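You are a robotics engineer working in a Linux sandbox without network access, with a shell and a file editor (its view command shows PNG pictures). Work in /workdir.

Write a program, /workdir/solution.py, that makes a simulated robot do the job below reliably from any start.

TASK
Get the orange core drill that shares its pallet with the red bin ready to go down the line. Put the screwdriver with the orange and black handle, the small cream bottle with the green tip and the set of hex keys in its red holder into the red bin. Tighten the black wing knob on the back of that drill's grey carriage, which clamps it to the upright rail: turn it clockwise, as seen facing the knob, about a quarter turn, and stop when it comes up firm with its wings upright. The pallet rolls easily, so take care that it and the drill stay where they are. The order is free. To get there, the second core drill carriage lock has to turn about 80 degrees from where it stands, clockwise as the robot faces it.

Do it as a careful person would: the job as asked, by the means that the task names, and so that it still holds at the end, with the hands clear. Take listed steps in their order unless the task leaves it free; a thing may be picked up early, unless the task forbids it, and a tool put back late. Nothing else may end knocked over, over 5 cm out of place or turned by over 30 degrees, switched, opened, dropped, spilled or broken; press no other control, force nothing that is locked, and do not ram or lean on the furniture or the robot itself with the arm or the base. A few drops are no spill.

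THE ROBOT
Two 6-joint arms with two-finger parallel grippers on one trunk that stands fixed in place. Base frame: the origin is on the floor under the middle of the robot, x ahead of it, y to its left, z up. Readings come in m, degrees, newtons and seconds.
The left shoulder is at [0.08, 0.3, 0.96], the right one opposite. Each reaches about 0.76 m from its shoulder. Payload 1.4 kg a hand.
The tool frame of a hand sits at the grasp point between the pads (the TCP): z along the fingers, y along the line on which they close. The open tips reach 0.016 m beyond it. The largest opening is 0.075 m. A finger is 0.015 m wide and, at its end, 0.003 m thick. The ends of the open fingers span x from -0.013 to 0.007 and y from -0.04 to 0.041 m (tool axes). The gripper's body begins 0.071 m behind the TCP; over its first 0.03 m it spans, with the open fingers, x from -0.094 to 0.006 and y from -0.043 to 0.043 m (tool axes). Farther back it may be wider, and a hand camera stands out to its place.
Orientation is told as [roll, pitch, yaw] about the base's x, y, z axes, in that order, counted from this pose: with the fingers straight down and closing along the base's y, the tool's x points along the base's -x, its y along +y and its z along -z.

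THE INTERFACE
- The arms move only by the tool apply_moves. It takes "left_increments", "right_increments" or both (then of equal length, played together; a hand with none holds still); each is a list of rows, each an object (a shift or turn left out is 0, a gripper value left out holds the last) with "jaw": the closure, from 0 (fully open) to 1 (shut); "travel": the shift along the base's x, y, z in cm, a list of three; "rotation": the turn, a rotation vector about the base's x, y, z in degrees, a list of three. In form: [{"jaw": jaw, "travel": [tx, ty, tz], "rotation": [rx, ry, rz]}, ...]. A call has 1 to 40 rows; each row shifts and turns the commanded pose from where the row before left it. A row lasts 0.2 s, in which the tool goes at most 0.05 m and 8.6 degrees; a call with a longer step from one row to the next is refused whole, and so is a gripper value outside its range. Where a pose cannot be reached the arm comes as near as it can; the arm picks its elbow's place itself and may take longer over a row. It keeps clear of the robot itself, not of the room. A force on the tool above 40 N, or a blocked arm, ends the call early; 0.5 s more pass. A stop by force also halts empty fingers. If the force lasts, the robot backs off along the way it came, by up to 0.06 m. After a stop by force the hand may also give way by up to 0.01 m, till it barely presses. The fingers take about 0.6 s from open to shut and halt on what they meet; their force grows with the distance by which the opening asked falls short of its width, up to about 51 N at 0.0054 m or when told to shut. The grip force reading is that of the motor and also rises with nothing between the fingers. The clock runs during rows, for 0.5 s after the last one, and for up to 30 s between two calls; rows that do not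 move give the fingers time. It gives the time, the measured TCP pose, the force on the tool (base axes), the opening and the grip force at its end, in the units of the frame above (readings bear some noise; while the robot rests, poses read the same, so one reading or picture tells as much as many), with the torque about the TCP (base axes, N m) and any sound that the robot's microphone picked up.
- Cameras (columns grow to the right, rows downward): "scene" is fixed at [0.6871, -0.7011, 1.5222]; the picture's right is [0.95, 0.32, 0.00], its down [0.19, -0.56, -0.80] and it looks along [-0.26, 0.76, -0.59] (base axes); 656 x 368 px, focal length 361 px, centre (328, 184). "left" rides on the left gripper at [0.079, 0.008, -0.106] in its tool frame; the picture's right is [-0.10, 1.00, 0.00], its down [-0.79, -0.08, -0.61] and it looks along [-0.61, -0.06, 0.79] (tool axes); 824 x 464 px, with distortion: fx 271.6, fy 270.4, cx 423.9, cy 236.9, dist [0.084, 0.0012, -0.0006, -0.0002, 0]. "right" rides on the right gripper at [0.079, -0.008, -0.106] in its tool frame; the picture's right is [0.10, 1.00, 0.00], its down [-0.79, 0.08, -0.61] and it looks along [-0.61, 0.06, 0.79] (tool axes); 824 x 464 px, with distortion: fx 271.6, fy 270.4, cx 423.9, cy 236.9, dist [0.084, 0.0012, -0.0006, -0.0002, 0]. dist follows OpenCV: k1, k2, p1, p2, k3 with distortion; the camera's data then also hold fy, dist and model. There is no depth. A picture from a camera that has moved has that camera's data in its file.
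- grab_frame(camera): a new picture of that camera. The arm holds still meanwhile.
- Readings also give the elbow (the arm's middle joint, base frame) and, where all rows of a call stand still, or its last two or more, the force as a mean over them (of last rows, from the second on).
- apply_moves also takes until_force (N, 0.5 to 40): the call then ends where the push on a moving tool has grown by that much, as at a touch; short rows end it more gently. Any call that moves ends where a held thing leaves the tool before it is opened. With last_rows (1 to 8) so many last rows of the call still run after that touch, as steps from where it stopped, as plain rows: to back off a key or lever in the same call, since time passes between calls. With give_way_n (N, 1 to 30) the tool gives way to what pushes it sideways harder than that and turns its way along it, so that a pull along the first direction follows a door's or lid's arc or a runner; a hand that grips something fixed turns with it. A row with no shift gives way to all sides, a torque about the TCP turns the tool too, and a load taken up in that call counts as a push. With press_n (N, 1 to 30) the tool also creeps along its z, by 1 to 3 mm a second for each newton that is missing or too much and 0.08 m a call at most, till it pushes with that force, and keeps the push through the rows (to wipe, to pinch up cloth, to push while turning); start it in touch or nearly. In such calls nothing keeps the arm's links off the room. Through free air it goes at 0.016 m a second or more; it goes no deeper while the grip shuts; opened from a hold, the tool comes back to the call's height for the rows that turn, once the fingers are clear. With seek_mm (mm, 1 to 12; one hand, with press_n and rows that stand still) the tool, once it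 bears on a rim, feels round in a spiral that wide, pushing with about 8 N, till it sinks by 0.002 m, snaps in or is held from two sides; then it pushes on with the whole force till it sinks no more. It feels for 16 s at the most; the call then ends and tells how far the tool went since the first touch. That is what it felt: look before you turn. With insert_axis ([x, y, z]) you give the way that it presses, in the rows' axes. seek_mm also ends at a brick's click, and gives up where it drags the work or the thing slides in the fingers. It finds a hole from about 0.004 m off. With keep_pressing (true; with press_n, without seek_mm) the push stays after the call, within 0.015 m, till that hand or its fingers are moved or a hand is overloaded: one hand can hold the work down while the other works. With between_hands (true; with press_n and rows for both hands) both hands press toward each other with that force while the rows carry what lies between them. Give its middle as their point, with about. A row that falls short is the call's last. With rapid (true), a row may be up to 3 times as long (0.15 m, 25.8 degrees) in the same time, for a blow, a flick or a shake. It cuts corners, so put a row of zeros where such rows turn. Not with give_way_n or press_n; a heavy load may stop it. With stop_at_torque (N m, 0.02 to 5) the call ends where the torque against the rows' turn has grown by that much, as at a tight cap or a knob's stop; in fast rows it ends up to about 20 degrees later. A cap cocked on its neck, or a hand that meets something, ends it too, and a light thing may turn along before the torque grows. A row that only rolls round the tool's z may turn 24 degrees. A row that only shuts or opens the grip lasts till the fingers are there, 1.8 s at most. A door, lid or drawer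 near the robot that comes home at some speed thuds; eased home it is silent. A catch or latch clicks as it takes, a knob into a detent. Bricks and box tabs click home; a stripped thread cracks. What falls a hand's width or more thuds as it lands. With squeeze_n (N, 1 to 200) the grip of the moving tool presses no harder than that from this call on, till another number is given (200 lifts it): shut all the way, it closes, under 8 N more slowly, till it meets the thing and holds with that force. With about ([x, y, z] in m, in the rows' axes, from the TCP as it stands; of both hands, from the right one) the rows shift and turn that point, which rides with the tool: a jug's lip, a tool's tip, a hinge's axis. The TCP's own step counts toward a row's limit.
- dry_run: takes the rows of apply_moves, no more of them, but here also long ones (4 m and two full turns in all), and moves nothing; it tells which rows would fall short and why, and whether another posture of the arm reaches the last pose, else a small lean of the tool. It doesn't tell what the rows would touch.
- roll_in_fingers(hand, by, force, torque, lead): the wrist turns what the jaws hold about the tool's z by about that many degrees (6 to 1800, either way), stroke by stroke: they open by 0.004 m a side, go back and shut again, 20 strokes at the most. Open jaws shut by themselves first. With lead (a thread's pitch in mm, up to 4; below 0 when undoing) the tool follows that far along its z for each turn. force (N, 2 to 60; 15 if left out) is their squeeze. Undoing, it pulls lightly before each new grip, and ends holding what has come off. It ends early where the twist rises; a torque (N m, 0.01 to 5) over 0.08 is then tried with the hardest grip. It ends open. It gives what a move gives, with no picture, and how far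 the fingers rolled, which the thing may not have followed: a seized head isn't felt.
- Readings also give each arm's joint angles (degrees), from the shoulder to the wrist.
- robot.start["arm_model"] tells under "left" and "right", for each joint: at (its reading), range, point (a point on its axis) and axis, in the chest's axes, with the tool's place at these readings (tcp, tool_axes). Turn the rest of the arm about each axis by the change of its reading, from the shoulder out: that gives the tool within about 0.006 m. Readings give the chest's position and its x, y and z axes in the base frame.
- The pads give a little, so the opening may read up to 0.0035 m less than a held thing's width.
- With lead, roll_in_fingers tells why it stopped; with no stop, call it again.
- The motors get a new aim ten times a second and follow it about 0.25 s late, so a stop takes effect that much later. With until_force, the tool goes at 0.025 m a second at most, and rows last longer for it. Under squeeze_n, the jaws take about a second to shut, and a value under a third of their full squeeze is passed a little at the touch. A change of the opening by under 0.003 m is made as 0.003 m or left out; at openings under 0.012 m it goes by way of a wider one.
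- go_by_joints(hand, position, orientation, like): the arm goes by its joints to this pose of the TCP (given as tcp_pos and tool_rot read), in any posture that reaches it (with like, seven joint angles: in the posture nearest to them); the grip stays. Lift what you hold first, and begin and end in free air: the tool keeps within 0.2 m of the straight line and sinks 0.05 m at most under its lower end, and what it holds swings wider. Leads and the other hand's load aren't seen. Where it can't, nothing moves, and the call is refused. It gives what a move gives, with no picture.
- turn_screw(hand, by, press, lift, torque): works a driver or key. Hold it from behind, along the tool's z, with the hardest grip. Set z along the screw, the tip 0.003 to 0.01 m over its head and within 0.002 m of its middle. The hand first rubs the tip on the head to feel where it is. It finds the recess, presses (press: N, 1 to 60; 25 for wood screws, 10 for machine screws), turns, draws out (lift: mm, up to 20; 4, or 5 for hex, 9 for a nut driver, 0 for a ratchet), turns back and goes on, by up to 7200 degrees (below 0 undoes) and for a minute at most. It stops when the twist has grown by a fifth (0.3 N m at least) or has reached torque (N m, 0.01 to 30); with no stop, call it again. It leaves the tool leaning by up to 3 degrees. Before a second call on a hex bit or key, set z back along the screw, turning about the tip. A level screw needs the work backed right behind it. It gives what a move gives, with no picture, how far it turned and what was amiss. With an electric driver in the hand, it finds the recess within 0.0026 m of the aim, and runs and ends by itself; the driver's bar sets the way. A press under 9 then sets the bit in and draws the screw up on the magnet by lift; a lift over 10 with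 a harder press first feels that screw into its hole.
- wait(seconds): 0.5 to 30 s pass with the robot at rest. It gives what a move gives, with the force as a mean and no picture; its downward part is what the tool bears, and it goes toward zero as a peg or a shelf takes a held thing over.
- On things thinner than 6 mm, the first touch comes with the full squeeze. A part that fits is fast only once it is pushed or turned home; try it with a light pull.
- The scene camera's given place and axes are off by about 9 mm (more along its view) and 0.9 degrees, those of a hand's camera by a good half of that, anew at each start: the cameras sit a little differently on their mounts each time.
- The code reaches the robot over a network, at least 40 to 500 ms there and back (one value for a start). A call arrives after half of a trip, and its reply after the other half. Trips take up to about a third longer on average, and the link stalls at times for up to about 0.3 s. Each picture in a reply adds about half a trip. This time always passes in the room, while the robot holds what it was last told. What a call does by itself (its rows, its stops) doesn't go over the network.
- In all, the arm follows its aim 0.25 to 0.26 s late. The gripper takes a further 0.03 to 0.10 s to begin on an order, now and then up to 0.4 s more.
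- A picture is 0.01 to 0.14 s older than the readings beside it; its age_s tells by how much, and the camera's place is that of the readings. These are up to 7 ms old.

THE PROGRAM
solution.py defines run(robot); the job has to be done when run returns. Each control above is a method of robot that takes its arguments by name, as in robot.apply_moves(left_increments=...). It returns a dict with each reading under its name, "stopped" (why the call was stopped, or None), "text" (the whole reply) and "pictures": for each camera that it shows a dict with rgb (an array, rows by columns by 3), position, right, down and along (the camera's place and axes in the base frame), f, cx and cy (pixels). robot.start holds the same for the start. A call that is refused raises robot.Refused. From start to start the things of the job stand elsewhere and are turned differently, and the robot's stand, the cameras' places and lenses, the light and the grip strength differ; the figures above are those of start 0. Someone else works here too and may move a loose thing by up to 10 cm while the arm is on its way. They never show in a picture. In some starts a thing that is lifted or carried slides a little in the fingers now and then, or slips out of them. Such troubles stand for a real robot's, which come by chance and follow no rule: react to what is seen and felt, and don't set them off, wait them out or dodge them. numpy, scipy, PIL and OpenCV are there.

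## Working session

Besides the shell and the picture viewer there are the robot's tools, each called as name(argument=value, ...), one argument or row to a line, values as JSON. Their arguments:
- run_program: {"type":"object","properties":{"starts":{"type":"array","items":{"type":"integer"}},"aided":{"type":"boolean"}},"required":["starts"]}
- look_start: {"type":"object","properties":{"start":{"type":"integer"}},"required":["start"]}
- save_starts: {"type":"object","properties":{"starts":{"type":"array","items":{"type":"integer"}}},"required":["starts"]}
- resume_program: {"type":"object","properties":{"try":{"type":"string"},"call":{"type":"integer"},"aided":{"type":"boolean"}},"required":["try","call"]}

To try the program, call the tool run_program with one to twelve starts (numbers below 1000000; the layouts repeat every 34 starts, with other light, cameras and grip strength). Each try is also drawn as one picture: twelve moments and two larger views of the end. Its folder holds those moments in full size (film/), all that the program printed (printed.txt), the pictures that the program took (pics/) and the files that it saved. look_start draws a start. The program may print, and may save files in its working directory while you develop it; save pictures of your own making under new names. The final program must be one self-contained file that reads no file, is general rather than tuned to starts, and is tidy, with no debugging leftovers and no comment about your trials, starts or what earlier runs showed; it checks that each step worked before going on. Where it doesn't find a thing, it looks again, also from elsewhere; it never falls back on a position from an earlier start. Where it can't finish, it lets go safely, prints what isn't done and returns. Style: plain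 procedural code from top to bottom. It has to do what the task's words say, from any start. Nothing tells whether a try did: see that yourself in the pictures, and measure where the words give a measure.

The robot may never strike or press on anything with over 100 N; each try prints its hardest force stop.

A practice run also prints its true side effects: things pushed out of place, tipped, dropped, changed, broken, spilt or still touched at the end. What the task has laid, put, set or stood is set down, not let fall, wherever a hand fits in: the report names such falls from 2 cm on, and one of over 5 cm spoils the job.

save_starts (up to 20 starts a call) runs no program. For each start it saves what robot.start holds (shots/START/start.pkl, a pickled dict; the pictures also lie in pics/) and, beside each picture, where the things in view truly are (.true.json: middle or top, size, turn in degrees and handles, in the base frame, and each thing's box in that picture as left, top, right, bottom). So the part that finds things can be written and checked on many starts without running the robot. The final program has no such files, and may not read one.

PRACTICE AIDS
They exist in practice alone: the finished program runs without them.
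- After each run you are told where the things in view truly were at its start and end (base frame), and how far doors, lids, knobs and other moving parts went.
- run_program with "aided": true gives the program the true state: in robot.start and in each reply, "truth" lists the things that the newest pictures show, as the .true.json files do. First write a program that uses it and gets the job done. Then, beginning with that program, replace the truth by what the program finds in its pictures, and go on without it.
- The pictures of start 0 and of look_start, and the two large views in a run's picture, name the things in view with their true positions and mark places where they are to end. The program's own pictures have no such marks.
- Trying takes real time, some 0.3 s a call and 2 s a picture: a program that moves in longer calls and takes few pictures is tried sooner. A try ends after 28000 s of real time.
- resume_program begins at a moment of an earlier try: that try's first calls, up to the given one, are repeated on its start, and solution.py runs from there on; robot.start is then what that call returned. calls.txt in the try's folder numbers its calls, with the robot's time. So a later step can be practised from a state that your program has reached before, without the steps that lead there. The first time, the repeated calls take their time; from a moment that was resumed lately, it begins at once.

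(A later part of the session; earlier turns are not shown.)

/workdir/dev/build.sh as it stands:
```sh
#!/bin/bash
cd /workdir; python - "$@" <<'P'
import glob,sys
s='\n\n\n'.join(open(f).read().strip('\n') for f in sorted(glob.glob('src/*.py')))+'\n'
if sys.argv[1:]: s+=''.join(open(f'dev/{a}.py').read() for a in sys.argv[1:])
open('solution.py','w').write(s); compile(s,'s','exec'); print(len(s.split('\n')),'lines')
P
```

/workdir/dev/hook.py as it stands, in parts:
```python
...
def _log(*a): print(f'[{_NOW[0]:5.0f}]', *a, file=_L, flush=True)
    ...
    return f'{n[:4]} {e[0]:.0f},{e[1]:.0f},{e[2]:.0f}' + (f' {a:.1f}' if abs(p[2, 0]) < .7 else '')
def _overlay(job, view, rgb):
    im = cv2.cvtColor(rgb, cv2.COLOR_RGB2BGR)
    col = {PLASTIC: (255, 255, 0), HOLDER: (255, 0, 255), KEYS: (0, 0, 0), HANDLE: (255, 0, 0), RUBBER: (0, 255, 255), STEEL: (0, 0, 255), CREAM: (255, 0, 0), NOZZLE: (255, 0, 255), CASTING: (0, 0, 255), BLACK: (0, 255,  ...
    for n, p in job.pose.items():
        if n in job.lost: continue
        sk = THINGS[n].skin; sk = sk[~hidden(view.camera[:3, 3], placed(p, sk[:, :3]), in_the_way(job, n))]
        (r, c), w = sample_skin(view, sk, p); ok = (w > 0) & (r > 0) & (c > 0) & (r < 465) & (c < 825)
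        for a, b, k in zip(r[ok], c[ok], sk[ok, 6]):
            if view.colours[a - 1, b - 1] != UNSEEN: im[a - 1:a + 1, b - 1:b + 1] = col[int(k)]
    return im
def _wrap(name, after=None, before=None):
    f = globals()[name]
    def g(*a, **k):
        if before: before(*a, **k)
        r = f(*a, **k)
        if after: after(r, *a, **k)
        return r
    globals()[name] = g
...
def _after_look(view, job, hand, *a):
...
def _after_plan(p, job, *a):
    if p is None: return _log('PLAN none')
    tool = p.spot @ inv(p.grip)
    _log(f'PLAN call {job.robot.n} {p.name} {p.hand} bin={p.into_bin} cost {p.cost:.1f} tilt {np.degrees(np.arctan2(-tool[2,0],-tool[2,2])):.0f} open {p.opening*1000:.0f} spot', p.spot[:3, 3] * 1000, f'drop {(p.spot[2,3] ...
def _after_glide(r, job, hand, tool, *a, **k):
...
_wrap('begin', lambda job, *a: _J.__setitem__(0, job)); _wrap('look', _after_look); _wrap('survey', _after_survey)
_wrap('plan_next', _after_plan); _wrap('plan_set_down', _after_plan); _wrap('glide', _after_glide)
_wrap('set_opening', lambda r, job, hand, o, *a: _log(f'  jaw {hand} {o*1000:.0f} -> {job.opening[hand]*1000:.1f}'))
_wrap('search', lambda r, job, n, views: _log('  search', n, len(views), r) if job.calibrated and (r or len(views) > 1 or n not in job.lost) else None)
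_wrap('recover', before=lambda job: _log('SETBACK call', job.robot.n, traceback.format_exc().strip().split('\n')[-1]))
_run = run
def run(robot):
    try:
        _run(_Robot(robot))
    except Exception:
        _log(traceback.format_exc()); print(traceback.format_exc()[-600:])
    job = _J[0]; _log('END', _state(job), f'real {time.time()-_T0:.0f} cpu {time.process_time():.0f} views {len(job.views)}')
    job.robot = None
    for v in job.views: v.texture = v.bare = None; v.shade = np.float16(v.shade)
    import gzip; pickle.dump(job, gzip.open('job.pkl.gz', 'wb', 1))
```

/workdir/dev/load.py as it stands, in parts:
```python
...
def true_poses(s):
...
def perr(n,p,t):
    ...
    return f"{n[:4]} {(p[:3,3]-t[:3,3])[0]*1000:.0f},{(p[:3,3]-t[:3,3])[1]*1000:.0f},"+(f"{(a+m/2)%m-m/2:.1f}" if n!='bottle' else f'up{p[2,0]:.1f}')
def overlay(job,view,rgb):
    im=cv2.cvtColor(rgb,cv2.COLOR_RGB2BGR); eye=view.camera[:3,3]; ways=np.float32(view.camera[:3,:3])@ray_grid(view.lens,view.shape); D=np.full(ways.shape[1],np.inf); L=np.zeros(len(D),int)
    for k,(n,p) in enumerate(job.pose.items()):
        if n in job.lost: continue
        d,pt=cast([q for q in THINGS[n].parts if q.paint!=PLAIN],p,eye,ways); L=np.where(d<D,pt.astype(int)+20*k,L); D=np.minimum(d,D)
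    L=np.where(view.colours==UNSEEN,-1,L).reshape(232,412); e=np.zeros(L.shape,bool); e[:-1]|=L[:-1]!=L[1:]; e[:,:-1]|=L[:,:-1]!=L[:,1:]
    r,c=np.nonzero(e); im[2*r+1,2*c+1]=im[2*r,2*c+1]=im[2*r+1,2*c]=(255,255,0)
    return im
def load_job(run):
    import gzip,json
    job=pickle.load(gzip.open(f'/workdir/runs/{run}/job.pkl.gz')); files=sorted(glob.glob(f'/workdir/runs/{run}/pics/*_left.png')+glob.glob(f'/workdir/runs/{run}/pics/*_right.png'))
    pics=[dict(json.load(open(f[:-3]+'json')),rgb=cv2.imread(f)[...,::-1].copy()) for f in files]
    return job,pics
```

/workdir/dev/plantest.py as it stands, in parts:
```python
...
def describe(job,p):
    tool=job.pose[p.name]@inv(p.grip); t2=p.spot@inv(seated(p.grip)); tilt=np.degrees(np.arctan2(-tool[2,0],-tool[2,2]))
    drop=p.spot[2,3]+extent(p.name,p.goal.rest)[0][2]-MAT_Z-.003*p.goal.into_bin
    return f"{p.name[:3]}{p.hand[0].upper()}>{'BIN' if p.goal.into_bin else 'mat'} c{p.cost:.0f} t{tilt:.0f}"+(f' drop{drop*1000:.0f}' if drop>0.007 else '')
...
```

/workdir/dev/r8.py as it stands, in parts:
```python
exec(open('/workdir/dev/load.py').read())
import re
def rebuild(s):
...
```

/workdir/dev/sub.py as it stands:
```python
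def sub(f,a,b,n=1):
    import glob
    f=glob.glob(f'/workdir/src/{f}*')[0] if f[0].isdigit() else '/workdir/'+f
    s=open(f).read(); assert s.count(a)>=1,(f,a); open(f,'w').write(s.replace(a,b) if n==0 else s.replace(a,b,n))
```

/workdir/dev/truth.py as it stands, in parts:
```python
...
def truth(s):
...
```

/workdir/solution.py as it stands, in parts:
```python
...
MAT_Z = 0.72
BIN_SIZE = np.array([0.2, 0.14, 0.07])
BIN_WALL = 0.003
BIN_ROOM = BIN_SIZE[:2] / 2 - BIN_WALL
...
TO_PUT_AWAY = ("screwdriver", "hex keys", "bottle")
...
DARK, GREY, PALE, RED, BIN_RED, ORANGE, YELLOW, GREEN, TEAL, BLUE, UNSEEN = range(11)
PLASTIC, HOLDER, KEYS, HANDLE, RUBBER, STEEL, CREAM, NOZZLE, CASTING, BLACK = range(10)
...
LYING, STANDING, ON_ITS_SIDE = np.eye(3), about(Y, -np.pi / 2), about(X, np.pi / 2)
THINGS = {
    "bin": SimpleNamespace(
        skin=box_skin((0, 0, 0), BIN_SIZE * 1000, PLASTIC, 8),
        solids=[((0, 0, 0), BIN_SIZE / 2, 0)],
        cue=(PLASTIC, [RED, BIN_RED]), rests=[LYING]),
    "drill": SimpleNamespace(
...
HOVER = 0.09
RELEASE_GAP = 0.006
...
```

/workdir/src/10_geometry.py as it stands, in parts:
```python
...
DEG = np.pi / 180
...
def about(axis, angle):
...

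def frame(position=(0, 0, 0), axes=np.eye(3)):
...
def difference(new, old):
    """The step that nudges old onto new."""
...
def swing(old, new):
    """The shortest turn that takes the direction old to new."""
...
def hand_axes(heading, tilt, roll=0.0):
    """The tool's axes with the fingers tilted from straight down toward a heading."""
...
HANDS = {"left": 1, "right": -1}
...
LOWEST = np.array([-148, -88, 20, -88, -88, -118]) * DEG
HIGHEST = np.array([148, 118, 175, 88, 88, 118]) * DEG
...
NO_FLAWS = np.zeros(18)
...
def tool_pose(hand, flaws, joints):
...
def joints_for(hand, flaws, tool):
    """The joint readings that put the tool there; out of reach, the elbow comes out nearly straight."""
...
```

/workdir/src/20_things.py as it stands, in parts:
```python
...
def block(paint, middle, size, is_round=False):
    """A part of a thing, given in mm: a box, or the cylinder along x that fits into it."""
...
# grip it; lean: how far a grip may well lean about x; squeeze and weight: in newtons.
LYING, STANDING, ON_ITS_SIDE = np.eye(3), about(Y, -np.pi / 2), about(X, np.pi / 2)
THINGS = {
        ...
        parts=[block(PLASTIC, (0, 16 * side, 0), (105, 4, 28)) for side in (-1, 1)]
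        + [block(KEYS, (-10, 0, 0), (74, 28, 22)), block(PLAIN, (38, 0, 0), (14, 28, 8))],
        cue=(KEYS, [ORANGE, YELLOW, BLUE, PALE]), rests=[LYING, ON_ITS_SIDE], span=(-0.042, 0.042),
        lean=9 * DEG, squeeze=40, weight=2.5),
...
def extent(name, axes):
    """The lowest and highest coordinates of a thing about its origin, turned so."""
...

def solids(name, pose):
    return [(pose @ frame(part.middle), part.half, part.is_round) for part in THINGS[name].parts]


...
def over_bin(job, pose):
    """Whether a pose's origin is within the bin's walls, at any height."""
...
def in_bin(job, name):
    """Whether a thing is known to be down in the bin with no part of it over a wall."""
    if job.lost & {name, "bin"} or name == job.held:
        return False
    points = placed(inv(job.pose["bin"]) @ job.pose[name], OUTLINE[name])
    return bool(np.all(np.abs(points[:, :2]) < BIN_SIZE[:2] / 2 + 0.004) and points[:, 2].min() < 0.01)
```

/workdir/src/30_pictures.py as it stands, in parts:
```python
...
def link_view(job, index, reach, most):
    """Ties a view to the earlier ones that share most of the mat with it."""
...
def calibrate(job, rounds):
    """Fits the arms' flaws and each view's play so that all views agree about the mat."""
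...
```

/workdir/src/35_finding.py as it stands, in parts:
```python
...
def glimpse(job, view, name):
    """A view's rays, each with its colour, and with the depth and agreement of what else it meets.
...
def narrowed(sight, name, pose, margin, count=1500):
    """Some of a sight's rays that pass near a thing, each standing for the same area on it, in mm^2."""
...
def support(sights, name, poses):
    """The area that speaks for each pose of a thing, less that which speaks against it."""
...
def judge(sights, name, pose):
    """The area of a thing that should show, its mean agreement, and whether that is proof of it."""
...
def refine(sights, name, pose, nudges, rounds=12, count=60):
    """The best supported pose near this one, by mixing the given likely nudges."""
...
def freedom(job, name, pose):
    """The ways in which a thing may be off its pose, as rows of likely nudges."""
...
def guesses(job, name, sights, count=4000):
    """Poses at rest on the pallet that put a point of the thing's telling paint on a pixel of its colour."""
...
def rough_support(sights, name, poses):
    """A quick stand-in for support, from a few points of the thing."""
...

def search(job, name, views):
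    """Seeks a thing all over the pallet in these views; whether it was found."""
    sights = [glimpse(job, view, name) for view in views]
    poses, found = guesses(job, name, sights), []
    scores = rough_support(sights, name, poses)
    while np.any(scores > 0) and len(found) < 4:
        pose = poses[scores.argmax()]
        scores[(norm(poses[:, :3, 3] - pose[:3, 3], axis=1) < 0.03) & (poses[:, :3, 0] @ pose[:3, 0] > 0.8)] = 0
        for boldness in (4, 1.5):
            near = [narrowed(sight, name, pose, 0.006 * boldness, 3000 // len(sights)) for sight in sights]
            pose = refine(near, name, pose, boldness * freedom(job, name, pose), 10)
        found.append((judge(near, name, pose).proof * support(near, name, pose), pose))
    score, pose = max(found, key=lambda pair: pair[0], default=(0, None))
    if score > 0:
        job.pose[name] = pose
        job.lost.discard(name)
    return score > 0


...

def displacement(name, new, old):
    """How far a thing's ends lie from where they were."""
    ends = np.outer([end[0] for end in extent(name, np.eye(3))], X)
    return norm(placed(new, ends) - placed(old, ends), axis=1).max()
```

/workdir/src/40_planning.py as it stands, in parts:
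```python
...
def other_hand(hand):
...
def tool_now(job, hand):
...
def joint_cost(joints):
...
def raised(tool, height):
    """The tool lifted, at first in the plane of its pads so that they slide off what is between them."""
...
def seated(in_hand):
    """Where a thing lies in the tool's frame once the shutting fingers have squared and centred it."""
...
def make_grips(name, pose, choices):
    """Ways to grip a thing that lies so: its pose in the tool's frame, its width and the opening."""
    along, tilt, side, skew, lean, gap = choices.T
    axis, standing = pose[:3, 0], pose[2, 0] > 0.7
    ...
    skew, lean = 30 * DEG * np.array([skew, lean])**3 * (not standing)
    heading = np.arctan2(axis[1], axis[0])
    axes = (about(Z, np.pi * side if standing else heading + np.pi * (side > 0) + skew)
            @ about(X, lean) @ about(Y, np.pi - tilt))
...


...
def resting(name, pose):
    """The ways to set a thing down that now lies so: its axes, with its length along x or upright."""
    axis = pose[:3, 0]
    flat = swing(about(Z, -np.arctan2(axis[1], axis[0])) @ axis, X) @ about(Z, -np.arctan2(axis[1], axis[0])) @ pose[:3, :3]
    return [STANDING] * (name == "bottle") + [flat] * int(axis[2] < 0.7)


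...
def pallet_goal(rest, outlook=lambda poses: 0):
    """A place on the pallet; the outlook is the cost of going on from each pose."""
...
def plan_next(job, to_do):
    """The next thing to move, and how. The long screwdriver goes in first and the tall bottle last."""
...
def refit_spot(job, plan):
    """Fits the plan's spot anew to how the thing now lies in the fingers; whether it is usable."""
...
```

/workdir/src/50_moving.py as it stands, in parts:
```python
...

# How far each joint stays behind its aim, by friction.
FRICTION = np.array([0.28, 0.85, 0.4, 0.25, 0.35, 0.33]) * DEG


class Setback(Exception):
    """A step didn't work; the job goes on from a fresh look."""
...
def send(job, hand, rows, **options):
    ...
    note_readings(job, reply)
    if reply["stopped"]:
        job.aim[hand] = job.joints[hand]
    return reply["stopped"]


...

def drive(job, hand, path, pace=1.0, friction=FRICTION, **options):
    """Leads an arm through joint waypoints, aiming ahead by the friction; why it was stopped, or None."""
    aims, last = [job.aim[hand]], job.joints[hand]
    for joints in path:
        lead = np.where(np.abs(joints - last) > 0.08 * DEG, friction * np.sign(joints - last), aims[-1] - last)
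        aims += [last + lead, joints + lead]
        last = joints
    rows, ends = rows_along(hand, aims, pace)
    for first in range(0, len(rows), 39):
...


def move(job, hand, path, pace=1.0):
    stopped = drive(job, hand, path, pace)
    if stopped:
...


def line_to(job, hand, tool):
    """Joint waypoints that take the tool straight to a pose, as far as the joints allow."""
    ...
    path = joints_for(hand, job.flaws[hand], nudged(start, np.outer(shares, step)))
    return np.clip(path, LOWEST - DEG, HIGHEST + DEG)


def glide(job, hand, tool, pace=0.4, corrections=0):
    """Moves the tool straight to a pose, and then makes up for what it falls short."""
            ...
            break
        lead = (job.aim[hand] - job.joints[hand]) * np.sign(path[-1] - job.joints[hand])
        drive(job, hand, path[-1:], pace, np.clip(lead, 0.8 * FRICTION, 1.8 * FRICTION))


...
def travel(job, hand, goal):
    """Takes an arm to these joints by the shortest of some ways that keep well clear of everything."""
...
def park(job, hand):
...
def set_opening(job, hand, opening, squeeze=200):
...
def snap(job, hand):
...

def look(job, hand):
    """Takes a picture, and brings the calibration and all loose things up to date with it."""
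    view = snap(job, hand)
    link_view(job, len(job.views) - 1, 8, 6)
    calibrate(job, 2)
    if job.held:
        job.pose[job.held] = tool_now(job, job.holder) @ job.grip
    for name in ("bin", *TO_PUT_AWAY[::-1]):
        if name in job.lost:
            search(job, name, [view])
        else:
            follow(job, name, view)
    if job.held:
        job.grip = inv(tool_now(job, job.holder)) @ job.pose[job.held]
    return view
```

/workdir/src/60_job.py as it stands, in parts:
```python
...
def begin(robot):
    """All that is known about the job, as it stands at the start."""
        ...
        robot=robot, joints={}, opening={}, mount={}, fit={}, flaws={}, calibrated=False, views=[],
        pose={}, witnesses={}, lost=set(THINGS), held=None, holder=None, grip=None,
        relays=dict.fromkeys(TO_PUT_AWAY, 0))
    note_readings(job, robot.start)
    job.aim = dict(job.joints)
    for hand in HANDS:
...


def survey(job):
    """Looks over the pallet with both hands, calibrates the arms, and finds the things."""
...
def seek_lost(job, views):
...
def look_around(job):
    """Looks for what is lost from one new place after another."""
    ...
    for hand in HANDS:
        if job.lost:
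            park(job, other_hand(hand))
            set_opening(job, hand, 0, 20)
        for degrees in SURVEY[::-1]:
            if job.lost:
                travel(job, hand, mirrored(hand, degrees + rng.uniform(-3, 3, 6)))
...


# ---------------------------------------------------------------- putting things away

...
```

View /workdir/out/m.png

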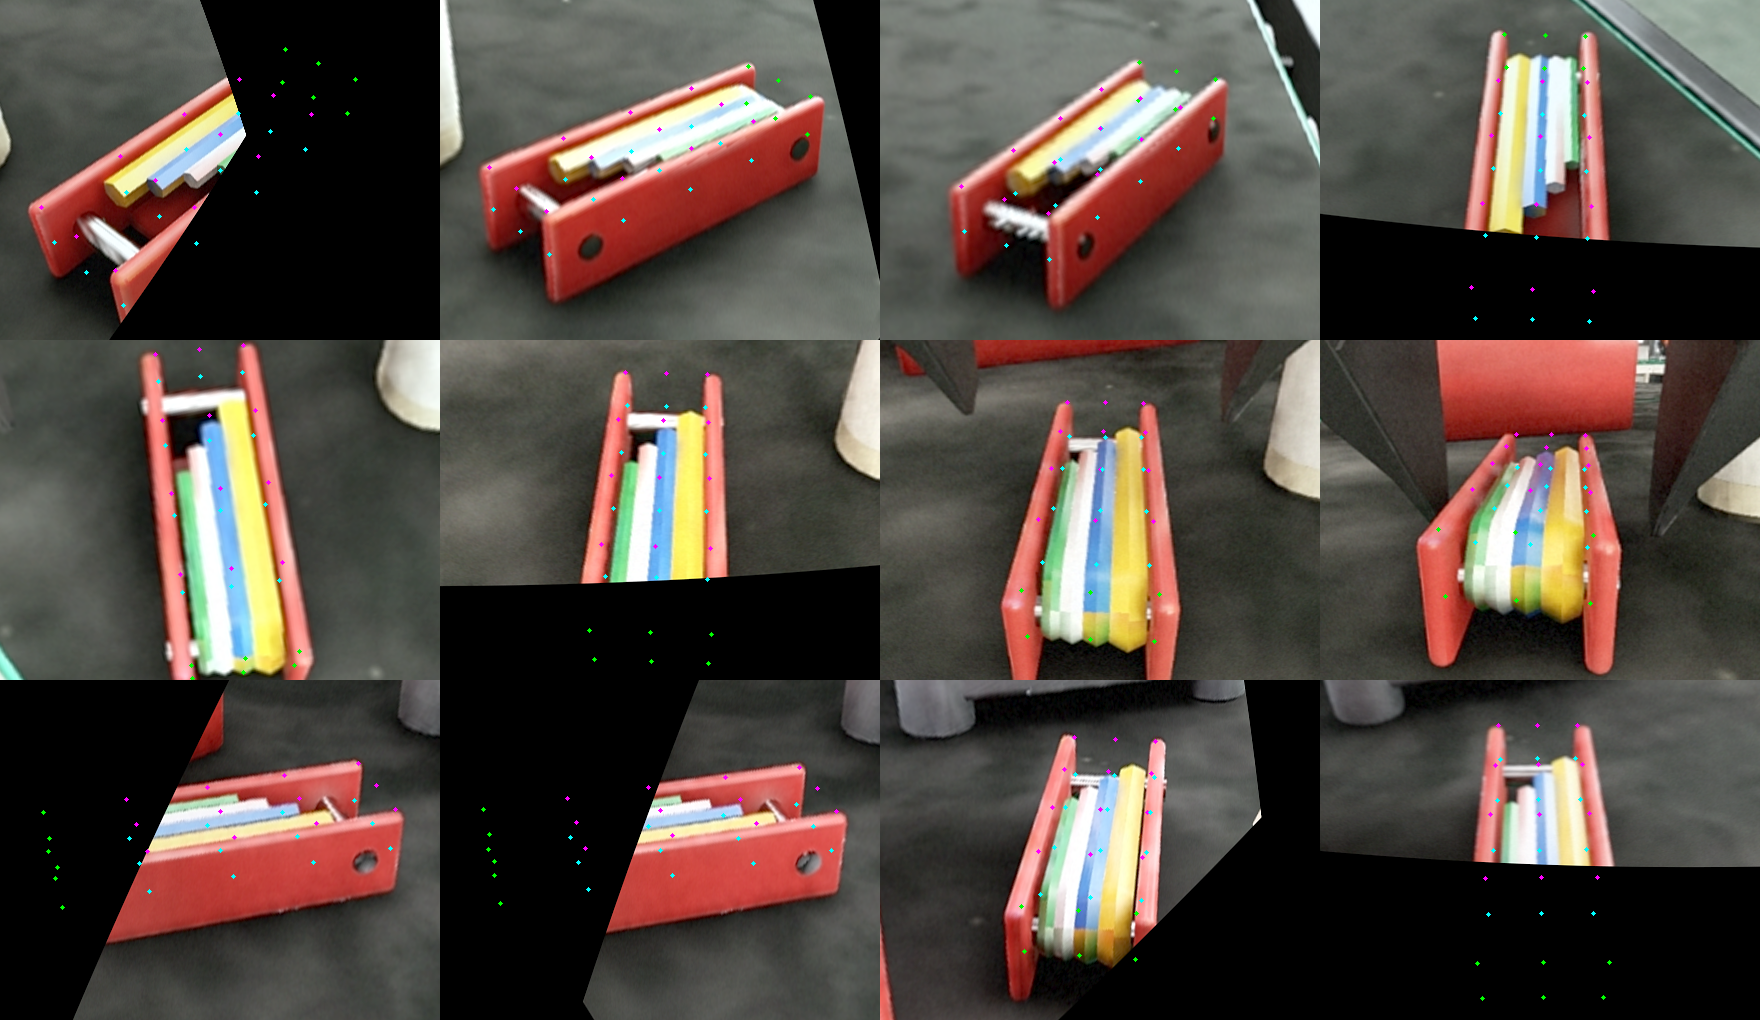

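```bash
cd /workdir; python - <<'E'
import sys; sys.path.insert(0,'dev')
from sub import sub
sub('20','''        + [block(KEYS, (-10, 0, 0), (74, 28, 22)), block(PLAIN, (38, 0, 0), (14, 28, 8))],
        cue=(KEYS, [ORANGE, YELLOW, BLUE, PALE]), rests=[LYING, ON_ITS_SIDE],''','''        + [block(KEYS, (-11, -6, 8), (72, 14, 7)), block(KEYS, (-19, 7, 8), (56, 12, 6)),
           block(KEYS, (-41, 0, 2), (14, 26, 15)), block(STEEL, (40, 0, 0), (4, 28, 4)),
           block(PLAIN, (-2, 0, -5), (64, 28, 17))],
        cue=(KEYS, [ORANGE, YELLOW, BLUE, PALE]), rests=about(X, np.arange(4) * np.pi / 2),''')
sub('20','LYING, STANDING, ON_ITS_SIDE = np.eye(3), about(Y, -np.pi / 2), about(X, np.pi / 2)','LYING, STANDING = np.eye(3), about(Y, -np.pi / 2)')
sub('20','''    """Whether a thing is known to be down in the bin with no part of it over a wall."""''','''    """Whether a thing is known to be down in the bin, and not lying across a wall."""''')
sub('20','''    return bool(np.all(np.abs(points[:, :2]) < BIN_SIZE[:2] / 2 + 0.004) and points[:, 2].min() < 0.01)''',
'''    return bool(over_bin(job, job.pose[name]) and np.all(np.abs(points[:, :2]) < BIN_ROOM + 0.02)
                and points[:, 2].min() < 0.01)''')
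s=open('src/35_finding.py').read()
a=s.index('def search('); b=s.index('def displacement')
s=s[:a]+'''def search(job, name, views, to_beat=0.0):
    """Seeks a thing all over the pallet in these views; whether it was found."""
    sights = [glimpse(job, view, name) for view in views]
    poses, found = guesses(job, name, sights), []
    scores = rough_support(sights, name, poses)
    while np.any(scores > 0) and len(found) < 4:
        pose = poses[scores.argmax()]
        scores[(norm(poses[:, :3, 3] - pose[:3, 3], axis=1) < 0.03)
               & ((poses[:, :3, :3] * pose[:3, :3]).sum((1, 2)) > 2.6)] = 0
        for boldness in (4, 1.5):
            near = [narrowed(sight, name, pose, 0.006 * boldness, 3000 // len(sights)) for sight in sights]
            pose = refine(near, name, pose, boldness * freedom(job, name, pose), 10)
        found.append((judge(near, name, pose).proof * support(near, name, pose), pose))
    score, pose = max(found, key=lambda pair: pair[0], default=(0, None))
    if score > to_beat:
        job.pose[name] = pose
        job.lost.discard(name)
    return score > to_beat


def follow(job, name, view):
    """Brings a thing's pose up to date with a new view, in which it may have moved or be gone."""
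    pose, sight = job.pose[name], glimpse(job, view, name)
    near = [narrowed(sight, name, pose, 0.025, 2500)]
    if judge(near, name, pose).area < 200:
        return
    steady = refine(near, name, pose, freedom(job, name, pose))
    shifted = refine(near, name, steady, 4 * freedom(job, name, pose))
    verdict, score = judge(near, name, shifted), support(near, name, shifted)
    job.pose[name] = shifted if score > support(near, name, steady) + 120 + 0.04 * verdict.area else steady
    if name != job.held and verdict.agreement < 0.35 and judge(near, name, pose).area > 500:
        if not search(job, name, [view], max(score, 0) + 200) and verdict.agreement < -0.1:
            job.lost.add(name)


'''+s[b:]
open('src/35_finding.py','w').write(s)

sub('50','''# How far each joint stays behind its aim, by friction.
FRICTION = np.array([0.28, 0.85, 0.4, 0.25, 0.35, 0.33]) * DEG
''','''# How far each joint stays behind its aim by friction, and the torque that turns it by a radian.
FRICTION = np.array([0.28, 0.85, 0.4, 0.25, 0.35, 0.33]) * DEG
JOINT_STIFFNESS = np.array([80, 80, 80, 10, 10, 10])
''')
sub('50','''def drive(job, hand, path, pace=1.0, friction=FRICTION, **options):
    """Leads an arm through joint waypoints, aiming ahead by the friction; why it was stopped, or None."""
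    aims, last = [job.aim[hand]], job.joints[hand]
    for joints in path:
        lead = np.where(np.abs(joints - last) > 0.08 * DEG, friction * np.sign(joints - last), aims[-1] - last)
        aims += [last + lead, joints + lead]
        last = joints
''','''def sag(job, hand, joints):
    """How far the weight of what a hand carries turns each joint."""
    if not job.held or job.holder != hand:
        return np.zeros(6)
    balance = job.grip @ frame(np.mean(THINGS[job.held].span) * X)
    heights = (tool_pose(hand, NO_FLAWS, joints + 0.001 * np.eye(7, 6, -1)) @ balance)[:, 2, 3]
    return THINGS[job.held].weight * (heights[0] - heights[1:]) / 0.001 / JOINT_STIFFNESS


def drive(job, hand, path, pace=1.0, friction=FRICTION, **options):
    """Leads an arm through joint waypoints, making up for friction and sag; why it was stopped, or None."""
    aims, last = [job.aim[hand]], job.joints[hand]
    lead = job.aim[hand] + job.sag[hand] - last
    for joints in path:
        lead = np.where(np.abs(joints - last) > 0.08 * DEG, friction * np.sign(joints - last), lead)
        job.sag[hand] = sag(job, hand, joints)
        aims += [last + lead - sag(job, hand, last), joints + lead - job.sag[hand]]
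        last = joints
''')
sub('50','''        job.aim[hand] = job.joints[hand]
    return''','''        job.aim[hand], job.sag[hand] = job.joints[hand], np.zeros(6)
    return''')
sub('50','''        lead = (job.aim[hand] - job.joints[hand]) * np.sign(path[-1] - job.joints[hand])
        drive(job, hand, path[-1:], pace, np.clip(lead, 0.8 * FRICTION, 1.8 * FRICTION))''','''        lead = (job.aim[hand] + job.sag[hand] - job.joints[hand]) * np.sign(path[-1] - job.joints[hand])
        move(job, hand, path[-1:], pace, np.clip(lead, 0.8 * FRICTION, 1.8 * FRICTION))''')
sub('50','''def move(job, hand, path, pace=1.0):
    stopped = drive(job, hand, path, pace)''','''def move(job, hand, path, pace=1.0, friction=FRICTION):
    stopped = drive(job, hand, path, pace, friction)''')
sub('50','''    return np.clip(path, LOWEST - DEG, HIGHEST + DEG)''','''    return np.clip(path, LOWEST - 2 * DEG, HIGHEST + DEG)''')
s=open('src/50_moving.py').read()
a=s.index('def look(')
s=s[:a]+'''def look(job, hand):
    """Takes a picture, and brings the calibration and all loose things up to date with it."""
    view = snap(job, hand)
    link_view(job, len(job.views) - 1, 8, 6)
    calibrate(job, 2)
    if job.held:
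        job.pose[job.held] = tool_now(job, job.holder) @ job.grip
        follow(job, job.held, view)
        job.grip = inv(tool_now(job, job.holder)) @ job.pose[job.held]
    contents = {name: inv(job.pose["bin"]) @ job.pose[name] for name in TO_PUT_AWAY if in_bin(job, name)}
    for name in ("bin", *TO_PUT_AWAY[::-1]):
        if name in contents:
            job.pose[name] = job.pose["bin"] @ contents[name]
        if name in job.lost:
            search(job, name, [view], 200)
        elif name != job.held:
            follow(job, name, view)
    return view
'''
open('src/50_moving.py','w').write(s)

s=open('src/60_job.py').read()
s=s.replace('pose={}, witnesses={}, lost','pose={}, lost').replace("job.aim = dict(job.joints)","job.aim, job.sag = dict(job.joints), dict.fromkeys(HANDS, np.zeros(6))")
s=s.replace('''        if job.lost:
            park(job, other_hand(hand))
            set_opening(job, hand, 0, 20)
''','''        if job.lost:
            park(job, other_hand(hand))
        if job.lost and not (job.held and job.holder == hand):
            set_opening(job, hand, 0, 20)
''')
a=s.index('# ---------------------------------------------------------------- putting things away')
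s=s[:a]+'''# ---------------------------------------------------------------- the knob

KNOB_OPENING = 0.036
FIRM = 0.3


def wing_angle(job):
    """How far the knob's wings are turned clockwise from level."""
    return np.arctan2(job.pose["knob"][2, 1], job.pose["knob"][1, 1])


def knob_tool(job, back=0.0, onward=0.0):
    """The tool's pose for pinching the knob's wings, drawn back along its stem or turned on with it."""
    axes = about(X, onward) @ hand_axes(0, np.pi / 2, -np.pi / 2)
    return job.pose["knob"] @ frame(-(0.006 + back) * X, axes) @ frame(0.004 * X)


def look_at_knob(job, hand):
    view = snap(job, hand)
    follow(job, "knob", view)
    job.pose["drill"][:2, 3] = job.pose["knob"][:2, 3]


def twist_knob(job, hand):
    """Pinches the wings and turns them until they come up firm; whether they did."""
    glide(job, hand, knob_tool(job, 0.035), 0.4, 1)
    look_at_knob(job, hand)
    glide(job, hand, knob_tool(job), 0.3, 2)
    set_opening(job, hand, 0, 35)
    firm = None
    if 0.002 < job.opening[hand] < 0.012:
        to_go = np.pi / 2 - wing_angle(job)
        arc = knob_tool(job, 0, np.linspace(0, to_go + 12 * DEG, 12)[1:])
        firm = drive(job, hand, joints_for(hand, job.flaws[hand], arc), 0.3, stop_at_torque=FIRM)
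        job.pose["knob"] = job.pose["knob"] @ frame(axes=about(X, to_go))
    set_opening(job, hand, KNOB_OPENING)
    glide(job, hand, tool_now(job, hand) @ frame(-0.06 * Z))
    look_at_knob(job, hand)
    return bool(firm)


def tighten_knob(job):
    way = knob_tool(job, 0, np.linspace(0, 100, 6) * DEG - wing_angle(job))
    hand = min(HANDS, key=lambda hand: joint_cost(joints_for(hand, job.flaws[hand], way)).max())
    park(job, other_hand(hand))
    set_opening(job, hand, KNOB_OPENING)
    travel(job, hand, joints_for(hand, job.flaws[hand], knob_tool(job, 0.08)))
    look_at_knob(job, hand)
    job.knob_is_tight = twist_knob(job, hand) and wing_angle(job) > 80 * DEG


# ---------------------------------------------------------------- putting things away

def look_for_changes(job, hand):
    """Looks again, and gives the step up if something has been moved or is gone."""
    before = {name: job.pose[name] for name in job.pose.keys() - job.lost if name == "bin" or not in_bin(job, name)}
    look(job, hand)
    for name, pose in before.items():
        if name in job.lost or displacement(name, job.pose[name], pose) > 0.015:
            raise Setback(f"a change in the place of the {name}")


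def check_hold(job):
    if job.opening[job.holder] < 0.015:
        raise Setback(f"the {job.held} slipped out")


def pick_up(job, plan):
    name, hand = plan.name, plan.hand
    park(job, other_hand(hand))
    set_opening(job, hand, plan.opening)
    travel(job, hand, joints_for(hand, job.flaws[hand], raised(job.pose[name] @ inv(plan.grip), HOVER)))
    for height in (0.04, 0.0):
        look_for_changes(job, hand)
        glide(job, hand, raised(job.pose[name] @ inv(plan.grip), height), 0.35, 2 * (height == 0))
    set_opening(job, hand, 0, THINGS[name].squeeze)
    if abs(job.opening[hand] - plan.width) > 0.009:
        set_opening(job, hand, plan.opening)
        job.lost.add(name)
        raise Setback(f"the fingers missed the {name}")
    job.held, job.holder, job.grip = name, hand, seated(inv(tool_now(job, hand)) @ job.pose[name])
    glide(job, hand, frame(HOVER * Z) @ tool_now(job, hand), 0.5)
    check_hold(job)


def over_spot(job, plan, height):
    return frame(height * Z) @ plan.spot @ inv(job.grip)


def carry(job, plan):
    """Brings the thing over its spot, which is fitted to what is seen from there."""
    hand = plan.hand
    for _ in range(5):
        travel(job, hand, joints_for(hand, job.flaws[hand], over_spot(job, plan, HOVER)))
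        check_hold(job)
        look(job, hand)
        if "bin" in job.lost:
            raise Setback("a change in the place of the bin")
        if not refit_spot(job, plan):
            plan.goal = pallet_goal(plan.goal.rest)
            refit_spot(job, plan)
        step = difference(over_spot(job, plan, HOVER), tool_now(job, hand))
        if norm(step[:3]) + 0.1 * norm(step[3:]) < 0.035:
            return


def set_down(job, plan):
    """Lowers the thing, lets what is under it take its weight, and lets go."""
    name, hand = plan.name, plan.hand
    glide(job, hand, over_spot(job, plan, 0.075), 0.35, 2)
    glide(job, hand, over_spot(job, plan, 0), 0.25, 1)
    check_hold(job)
    if (tool_now(job, hand) - over_spot(job, plan, 0))[2, 3] > 0.014:
        raise Setback(f"something was in the way of the {name}")
    job.held = None
    move(job, hand, [job.joints[hand]])
    job.pose[name] = settled(name, tool_now(job, hand) @ job.grip, plan.goal)
    set_opening(job, hand, job.opening[hand] + 2 * RELEASE_GAP + 0.001)
    glide(job, hand, raised(tool_now(job, hand), 0.03))
    glide(job, hand, frame((HOVER - 0.03) * Z) @ tool_now(job, hand), 0.7)
    job.relays[name] += not plan.goal.into_bin
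    look(job, hand)


def settled(name, pose, goal):
    """Where a thing comes to rest that is let go at this pose."""
    axes = about(Z, np.arctan2(pose[1, 0], pose[0, 0])) @ goal.rest
    return frame([*pose[:2, 3], MAT_Z + BIN_WALL * goal.into_bin - extent(name, axes)[0][2]], axes)


def recover(job):
    """Gets the hands free and clear of the pallet after a setback."""
    if job.held and job.opening[job.holder] < 0.015:
        job.lost.add(job.held)
        job.held = None
    for hand in HANDS:
        tool = tool_now(job, hand)
        if tool[2, 3] < MAT_Z + 0.11:
            drive(job, hand, line_to(job, hand, raised(tool, MAT_Z + 0.12 - tool[2, 3])), 0.4)


def still_out(job):
    return [name for name in TO_PUT_AWAY if not in_bin(job, name)]


def put_things_away(job):
    plan = None
    for _ in range(25):
        try:
            look_around(job)
            if job.lost & {"bin", "drill"}:
                continue
            if not job.held:
                plan = plan_next(job, [name for name in still_out(job) if name not in job.lost])
                if plan is None:
                    return
                pick_up(job, plan)
            carry(job, plan)
            set_down(job, plan)
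        except Setback as setback:
            print(f"Trying again, as {setback}.")
            recover(job)


def run(robot):
    job = begin(robot)
    survey(job)
    tighten_knob(job)
    put_things_away(job)
    for hand in HANDS:
        park(job, hand)
    for name in still_out(job):
        print(f"Not done: putting the {name} into the bin.")
'''
open('src/60_job.py','w').write(s)

# hook
h=open('dev/hook.py').read()
a=h.index('def _overlay'); b=h.index('def _wrap')
l=open('dev/load.py').read(); ov=l[l.index('def overlay'):l.index('def load_job')].replace('def overlay','def _overlay')
h=h[:a]+ov+h[b:]
h=h.replace("p.into_bin","p.goal.into_bin").replace("extent(p.name,p.spot[:3,:3])[0][2]-MAT_Z)","extent(p.name,p.goal.rest)[0][2]-MAT_Z-.003*p.goal.into_bin)")
h=h.replace("_wrap('plan_set_down', _after_plan)","_wrap('refit_spot', lambda r, job, p: _after_plan(p, job))")
h=h.replace("lambda r, job, n, views: _log","lambda r, job, n, views, *a: _log")
h=h.replace("_run = run\n","""_SN = []; _DR = []
def _snapshot(job, name, view):
    _SN.append(dict(name=name, view=len(job.views) - 1, camera=view.camera.copy(), pose=copy.deepcopy(job.pose), lost=set(job.lost), held=job.held, holder=job.holder, joints=dict(job.joints), flaws=dict(job.flaws), truth=copy.deepcopy(_TR)))
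def _snap_after(r, job, name, view): _SN[-1]['after'] = None if name in job.lost else job.pose[name].copy()
_wrap('follow', _snap_after, _snapshot)
_wrap('add_view', lambda v, job, hand, p: (setattr(v, 'opening', job.opening[hand]), setattr(v, 'read', p['position']), setattr(v, 'calibrated', job.calibrated)))
_send = send
def send(job, hand, rows, **o):
    before = job.joints[hand]; aim = job.aim[hand]; r = _send(job, hand, rows, **o)
    _DR.append(dict(t=_NOW[0], hand=hand, before=before, aim=aim, joints=job.joints[hand], sag=job.sag[hand], held=job.held if job.holder == hand else None, grip=job.grip, rows=rows, stopped=r, F=job.robot.last.get(hand + '_ft_force'), M=job.robot.last.get(hand + '_torque'), text=job.robot.last['text']))
    return r
_wrap('look_at_knob', lambda r, job, hand: _after_look(job.views[-1], job, hand))
_run = run
""")
h=h.replace("job.robot = None","job.robot = None; job.snapshots = _SN; job.drives = _DR")
h=h.replace("for v in job.views: v.texture = v.bare = None; v.shade = np.float16(v.shade)","for v in job.views: v.texture = v.bare = v.shade = v.ways = v.colours = None")
open('dev/hook.py','w').write(h)
E
cat > dev/kexp.py <<'E'

_drive = drive
def drive(job, hand, path, pace=1.0, friction=FRICTION, **o):
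    if 'stop_at_torque' not in o: return _drive(job, hand, path, pace, friction, **o)
    def show(tag):
        r = job.robot.last; _log('  KNOB', tag, 'hand', np.degrees(np.arctan2(-tool_now(job, hand)[1, 1], tool_now(job, hand)[2, 1])).round(1), 'lag', (job.aim[hand] - job.joints[hand]) / DEG, 'M', r[hand + '_torque'], 'F', r[hand + '_ft_force'], 'w', r[hand + '_grip_width'], 'true', _TR['knob'].get('now'))
    show('start')
    if _TR['knob']['centre'][0] > 0.69:
        r = _drive(job, hand, path, pace, friction, **o); show('end'); _log(job.robot.last['text']); _send(job, hand, [{}, {}]); show('rest'); return r
    for a in [*range(10, 80, 10), *range(75, 112, 3)]:
        _drive(job, hand, joints_for(hand, job.flaws[hand], knob_tool(job, 0, np.array([a * DEG]))), 0.3); show(a)
        if abs(job.robot.last[hand + '_torque'][0]) > 0.7: break
    return 'x'
E
dev/build.sh hook kexp; python - <<'E'
import sys; sys.path.insert(0,'/workdir/dev')
from truth import truth
for s in range(34): print(s,truth(s)['knob']['centre'][:2],truth(s)['knob'].get('now'),end='; ')
E
OMP_NUM_THREADS=1 python dev/r8.py | awk '/hex/' | cut -c1-150 | grep -o 'hex  [^|]*' | tr '\n' ';'
```

```text
1490 lines
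0 [0.654, 0.008] 90.0; 1 [0.604, -0.042] 90.0; 2 [0.704, -0.042] 90.0; 3 [0.704, -0.092] 90.0; 4 [0.704, 0.008] 90.0; 5 [0.654, -0.042] 90.0; 6 [0.654, -0.092] 90.0; 7 [0.704, -0.042] 90.0; 8 [0.654, -0.092] 90.0; 9 [0.704, -0.042] 90.0; 10 [0.704, 0.008] 90.0; 11 [0.704, -0.042] 90.0; 12 [0.704, -0.042] 90.0; 13 [0.654, -0.092] 90.0; 14 [0.604, 0.008] 90.0; 15 [0.704, -0.092] 90.0; 16 [0.654, 0.008] 90.0; 17 [0.704, -0.092] 90.0; 18 [0.654, 0.008] 90.0; 19 [0.654, -0.092] 90.0; 20 [0.654, 0.008] 90.0; 21 [0.704, 0.008] 90.0; 22 [0.604, 0.008] 90.0; 23 [0.604, -0.042] 90.0; 24 [0.654, -0.042] 90.0; 25 [0.704, 0.008] 90.0; 26 [0.704, -0.042] 90.0; 27 [0.654, -0.042] 90.0; 28 [0.654, 0.008] 90.0; 29 [0.704, 0.008] 90.0; 30 [0.704, -0.092] 90.0; 31 [0.604, 0.008] 90.0; 32 [0.654, -0.042] 90.0; 33 [0.654, -0.092] 90.0; hex  -2,4,-179.9', 'scre 0,6,-0.3'] 10.536024332046509;hex  -0,1,0.4 a755 g0.48 0.9s;hex  -1,0,-0.7 a2191 g0.50 0.9s;hex  0,1,-0.3 a1662 g0.65 0.9s;hex  0,1,-0.1 a4697 g0.66 1.2s;hex  0,1,-0.2 a3348 g0.54 0.9s;hex  1,2,-0.2 a3494 g0.50 0.9s;hex  -0,-0,-0.6 a1760 g0.60 0.7s;hex  -0,-0,0.3 a1513 g0.41 0.7s;hex  0,-0,-1.0 a2588 g0.63 0.9s;hex  -1,-1,0.5 a1827 g0.71 0.9s;hex  0,0,-0.0 a1369 g0.70 0.8s;hex  1,1,-0.1 a658 g0.68 0.8s;hex  -5,-3,0.5', 'scre -6,-2,-0.0'] 10.412468433380127;hex  -1,-0,-0.2 a1823 g0.90 0.8s;hex  -1,-0,-0.3 a1965 g0.91 0.8s;hex  0,0,-0.0 a492 g0.98 0.6s;hex  -0,2,-0.5 a4311 g0.85 0.6s;hex  -1,2,-0.4 a3584 g0.84 0.4s;hex  -1,2,-0.1 a1696 g0.77 0.4s;hex  -1,1,-0.1 a2055 g0.82 0.4s;hex  -0,2,0.2 a1552 g0.77 0.4s;hex  -1,2,-0.1 a1017 g0.62 0.4s;hex  3,5,-0.9 a2316 g0.16 0.6s;hex  7,10,-1.1 a1832 g-0.11 0.9s;hex  2,0,0.0 a1049 g0.72 0.6s;hex  1,-2,0.0 a1086 g0.49 0.9s;hex  1,-2,0.2 a586 g0.09 2.1s;
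```

```bash
cd /workdir; cat > dev/t.py <<'E'
__name__='x'
exec(open('/workdir/dev/r8.py').read())
for s in (0,2):
    job,rgbs,info=rebuild(s); seek_lost(job,job.views[:16]); T=true_poses(s)
    _j=judge
    def judge(near,name,pose):
        v=_j(near,name,pose); print('   ',perr(name,pose,T[name]),f'up {pose[2,2]:.0f} sup {support(near,name,pose):.0f} agr {v.agreement:.2f}',v.proof,end=''); return v
    for k in range(4):
        job.lost={'hex keys','screwdriver'}; search(job,'hex keys',job.views[:16]); print()
    judge=_j
E
OMP_NUM_THREADS=1 python dev/t.py
```

```text
    hex  -4,8,-0.5 up 0 sup 2852 agr 0.07 False    hex  -3,2,179.7 up 1 sup 30060 agr 0.67 True    hex  -1,6,-179.5 up -1 sup 20240 agr 0.76 True    hex  -1,6,0.4 up -1 sup 24322 agr 0.88 True
    hex  -1,6,-0.6 up 1 sup 38233 agr 0.84 True    hex  -2,4,-180.0 up -1 sup 19886 agr 0.75 True    hex  -1,6,-0.4 up -1 sup 24539 agr 0.89 True    hex  0,7,-1.5 up 0 sup 1571 agr 0.04 False
    hex  -7,4,0.7 up 0 sup 2492 agr 0.06 False    hex  -3,7,176.3 up -0 sup 1501 agr 0.04 False    hex  -1,6,-0.4 up 1 sup 37379 agr 0.83 True    hex  -1,6,179.8 up -1 sup 19785 agr 0.71 True
    hex  -2,5,-179.9 up -1 sup 19804 agr 0.74 True    hex  -4,2,179.9 up 1 sup 29193 agr 0.65 True    hex  -1,6,-0.2 up 1 sup 37467 agr 0.85 True    hex  -4,3,4.7 up -0 sup 3111 agr 0.07 False
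    hex  -8,-2,179.3 up 1 sup 32070 agr 0.68 True    hex  -7,2,-4.0 up 0 sup 7603 agr 0.16 False    hex  -5,-3,0.4 up 1 sup 39211 agr 0.81 True    hex  -7,1,0.3 up -0 sup 4928 agr 0.12 False
    hex  -6,-2,0.3 up -1 sup 25020 agr 0.85 True    hex  -5,-2,1.0 up 1 sup 39904 agr 0.83 True    hex  -6,3,-1.3 up -0 sup 5636 agr 0.15 False    hex  -5,-3,0.2 up 1 sup 40112 agr 0.82 True
    hex  -5,-2,0.6 up 1 sup 38825 agr 0.81 True    hex  -5,-3,0.7 up -1 sup 26047 agr 0.86 True    hex  -3,3,-3.9 up 0 sup 6876 agr 0.15 False    hex  -5,2,178.4 up 0 sup 5280 agr 0.14 False
    hex  -9,-1,179.1 up 1 sup 32465 agr 0.70 True    hex  -7,3,-0.9 up -0 sup 5615 agr 0.14 False    hex  -8,-2,179.8 up -1 sup 22658 agr 0.79 True    hex  -8,2,178.1 up 0 sup 4572 agr 0.12 False
```

```bash
cd /workdir; python - <<'E'
import sys; sys.path.insert(0,'dev')
from sub import sub
sub('35','''        scores[(norm(poses[:, :3, 3] - pose[:3, 3], axis=1) < 0.03)
               & ((poses[:, :3, :3] * pose[:3, :3]).sum((1, 2)) > 2.6)] = 0
''','''        scores[(norm(poses[:, :3, 3] - pose[:3, 3], axis=1) < 0.03) & (np.abs(poses[:, :3, 0] @ pose[:3, 0]) > 0.8)] = 0
''')
sub('35','''            pose = refine(near, name, pose, boldness''','''            if name in TO_PUT_AWAY:
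                turned = np.array([pose] + [at_rest(name, pose, about(Z, half_turn) @ rest)
                                            for rest in THINGS[name].rests for half_turn in (0, np.pi)])
                pose = turned[support(near, name, turned).argmax()]
            pose = refine(near, name, pose, boldness''')
sub('20','''def solids(name, pose):''','''def heading_of(pose):
    return np.arctan2(pose[1, 0], pose[0, 0])


def at_rest(name, pose, rest, floor=MAT_Z):
    """A thing's pose when it rests in one of its ways, under this pose and headed like it."""
    return frame([*pose[:2, 3], floor - extent(name, rest)[0][2]], about(Z, heading_of(pose)) @ rest)


def solids(name, pose):''')
s=open('src/60_job.py').read(); a=s.index('def settled'); b=s.index('def recover'); open('src/60_job.py','w').write(s[:a]+s[b:])
sub('60','settled(name, tool_now(job, hand) @ job.grip, plan.goal)','at_rest(name, tool_now(job, hand) @ job.grip, plan.goal.rest, MAT_Z + BIN_WALL * plan.goal.into_bin)')
sub('40','''    heading = np.arctan2(axis[1], axis[0])
''','''    heading = heading_of(pose)
''')
sub('40','''    axis = pose[:3, 0]
    flat = swing(about(Z, -np.arctan2(axis[1], axis[0])) @ axis, X) @ about(Z, -np.arctan2(axis[1], axis[0])) @ pose[:3, :3]
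    return [STANDING] * (name == "bottle") + [flat] * int(axis[2] < 0.7)''','''    axes = about(Z, -heading_of(pose)) @ pose[:3, :3]
    flat = max(about(X, np.arange(4) * np.pi / 2), key=lambda rest: (rest * axes).sum())
    if name != "hex keys":
        flat = swing(axes[:, 0], X) @ axes
    return [STANDING] * (name == "bottle") + [flat] * int(axes[2, 0] < 0.7)''')
E
OMP_NUM_THREADS=1 python dev/t.py; OMP_NUM_THREADS=1 python dev/plantest.py '[0,9]'; dev/build.sh hook kexp
```

```text
    hex  -1,6,0.1 up 1 sup 37607 agr 0.85 True    hex  -1,6,0.2 up 1 sup 36952 agr 0.84 True    hex  -1,6,-0.2 up 1 sup 37877 agr 0.85 True    hex  -1,6,0.1 up 1 sup 37502 agr 0.85 True
    hex  -1,6,-0.4 up 1 sup 37037 agr 0.85 True    hex  -1,6,0.4 up 1 sup 37728 agr 0.85 True    hex  -1,6,0.3 up 1 sup 39438 agr 0.86 True    hex  -1,6,-0.4 up 1 sup 37107 agr 0.83 True
    hex  -1,6,-0.3 up 1 sup 36777 agr 0.84 True    hex  -1,6,-0.7 up 1 sup 38077 agr 0.84 True    hex  -4,2,179.9 up 1 sup 29626 agr 0.66 True    hex  -1,6,0.3 up 1 sup 37727 agr 0.84 True
    hex  -1,6,0.1 up 1 sup 38231 agr 0.85 True    hex  -1,7,-0.3 up 1 sup 37905 agr 0.85 True
    hex  -5,-3,1.3 up 1 sup 38919 agr 0.81 True    hex  -5,-3,0.3 up 1 sup 38684 agr 0.80 True    hex  -5,-2,0.7 up 1 sup 38976 agr 0.82 True    hex  -16,34,132.0 up -1 sup 3380 agr 0.33 True
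    hex  -5,-2,0.1 up 1 sup 38249 agr 0.80 True    hex  -5,-2,0.9 up 1 sup 39188 agr 0.81 True    hex  -4,-2,0.7 up 1 sup 39094 agr 0.81 True    hex  -5,-3,0.6 up 1 sup 39024 agr 0.81 True
    hex  -5,-2,-0.0 up 1 sup 39426 agr 0.81 True    hex  -5,-3,0.7 up 1 sup 39208 agr 0.81 True    hex  -4,-3,0.8 up 1 sup 39499 agr 0.82 True    hex  -5,-3,0.3 up 1 sup 38309 agr 0.80 True
    hex  -5,-2,-0.2 up 1 sup 38844 agr 0.81 True    hex  -5,-2,1.1 up 1 sup 39146 agr 0.80 True    hex  -5,-3,0.9 up 1 sup 38398 agr 0.80 True    hex  -4,-2,1.5 up 1 sup 38555 agr 0.82 True
0 6s scrR>mat c6 t3 | scrL>BIN c4 t38 | hexL>BIN c7 t45 drop14 | botL>BIN c2 t50
9 7s scrL>BIN c5 t44 drop9 | hexL>mat c26 t51 | hexL>BIN c5 t43 drop11 | botR>BIN c2 t52
1498 lines
```

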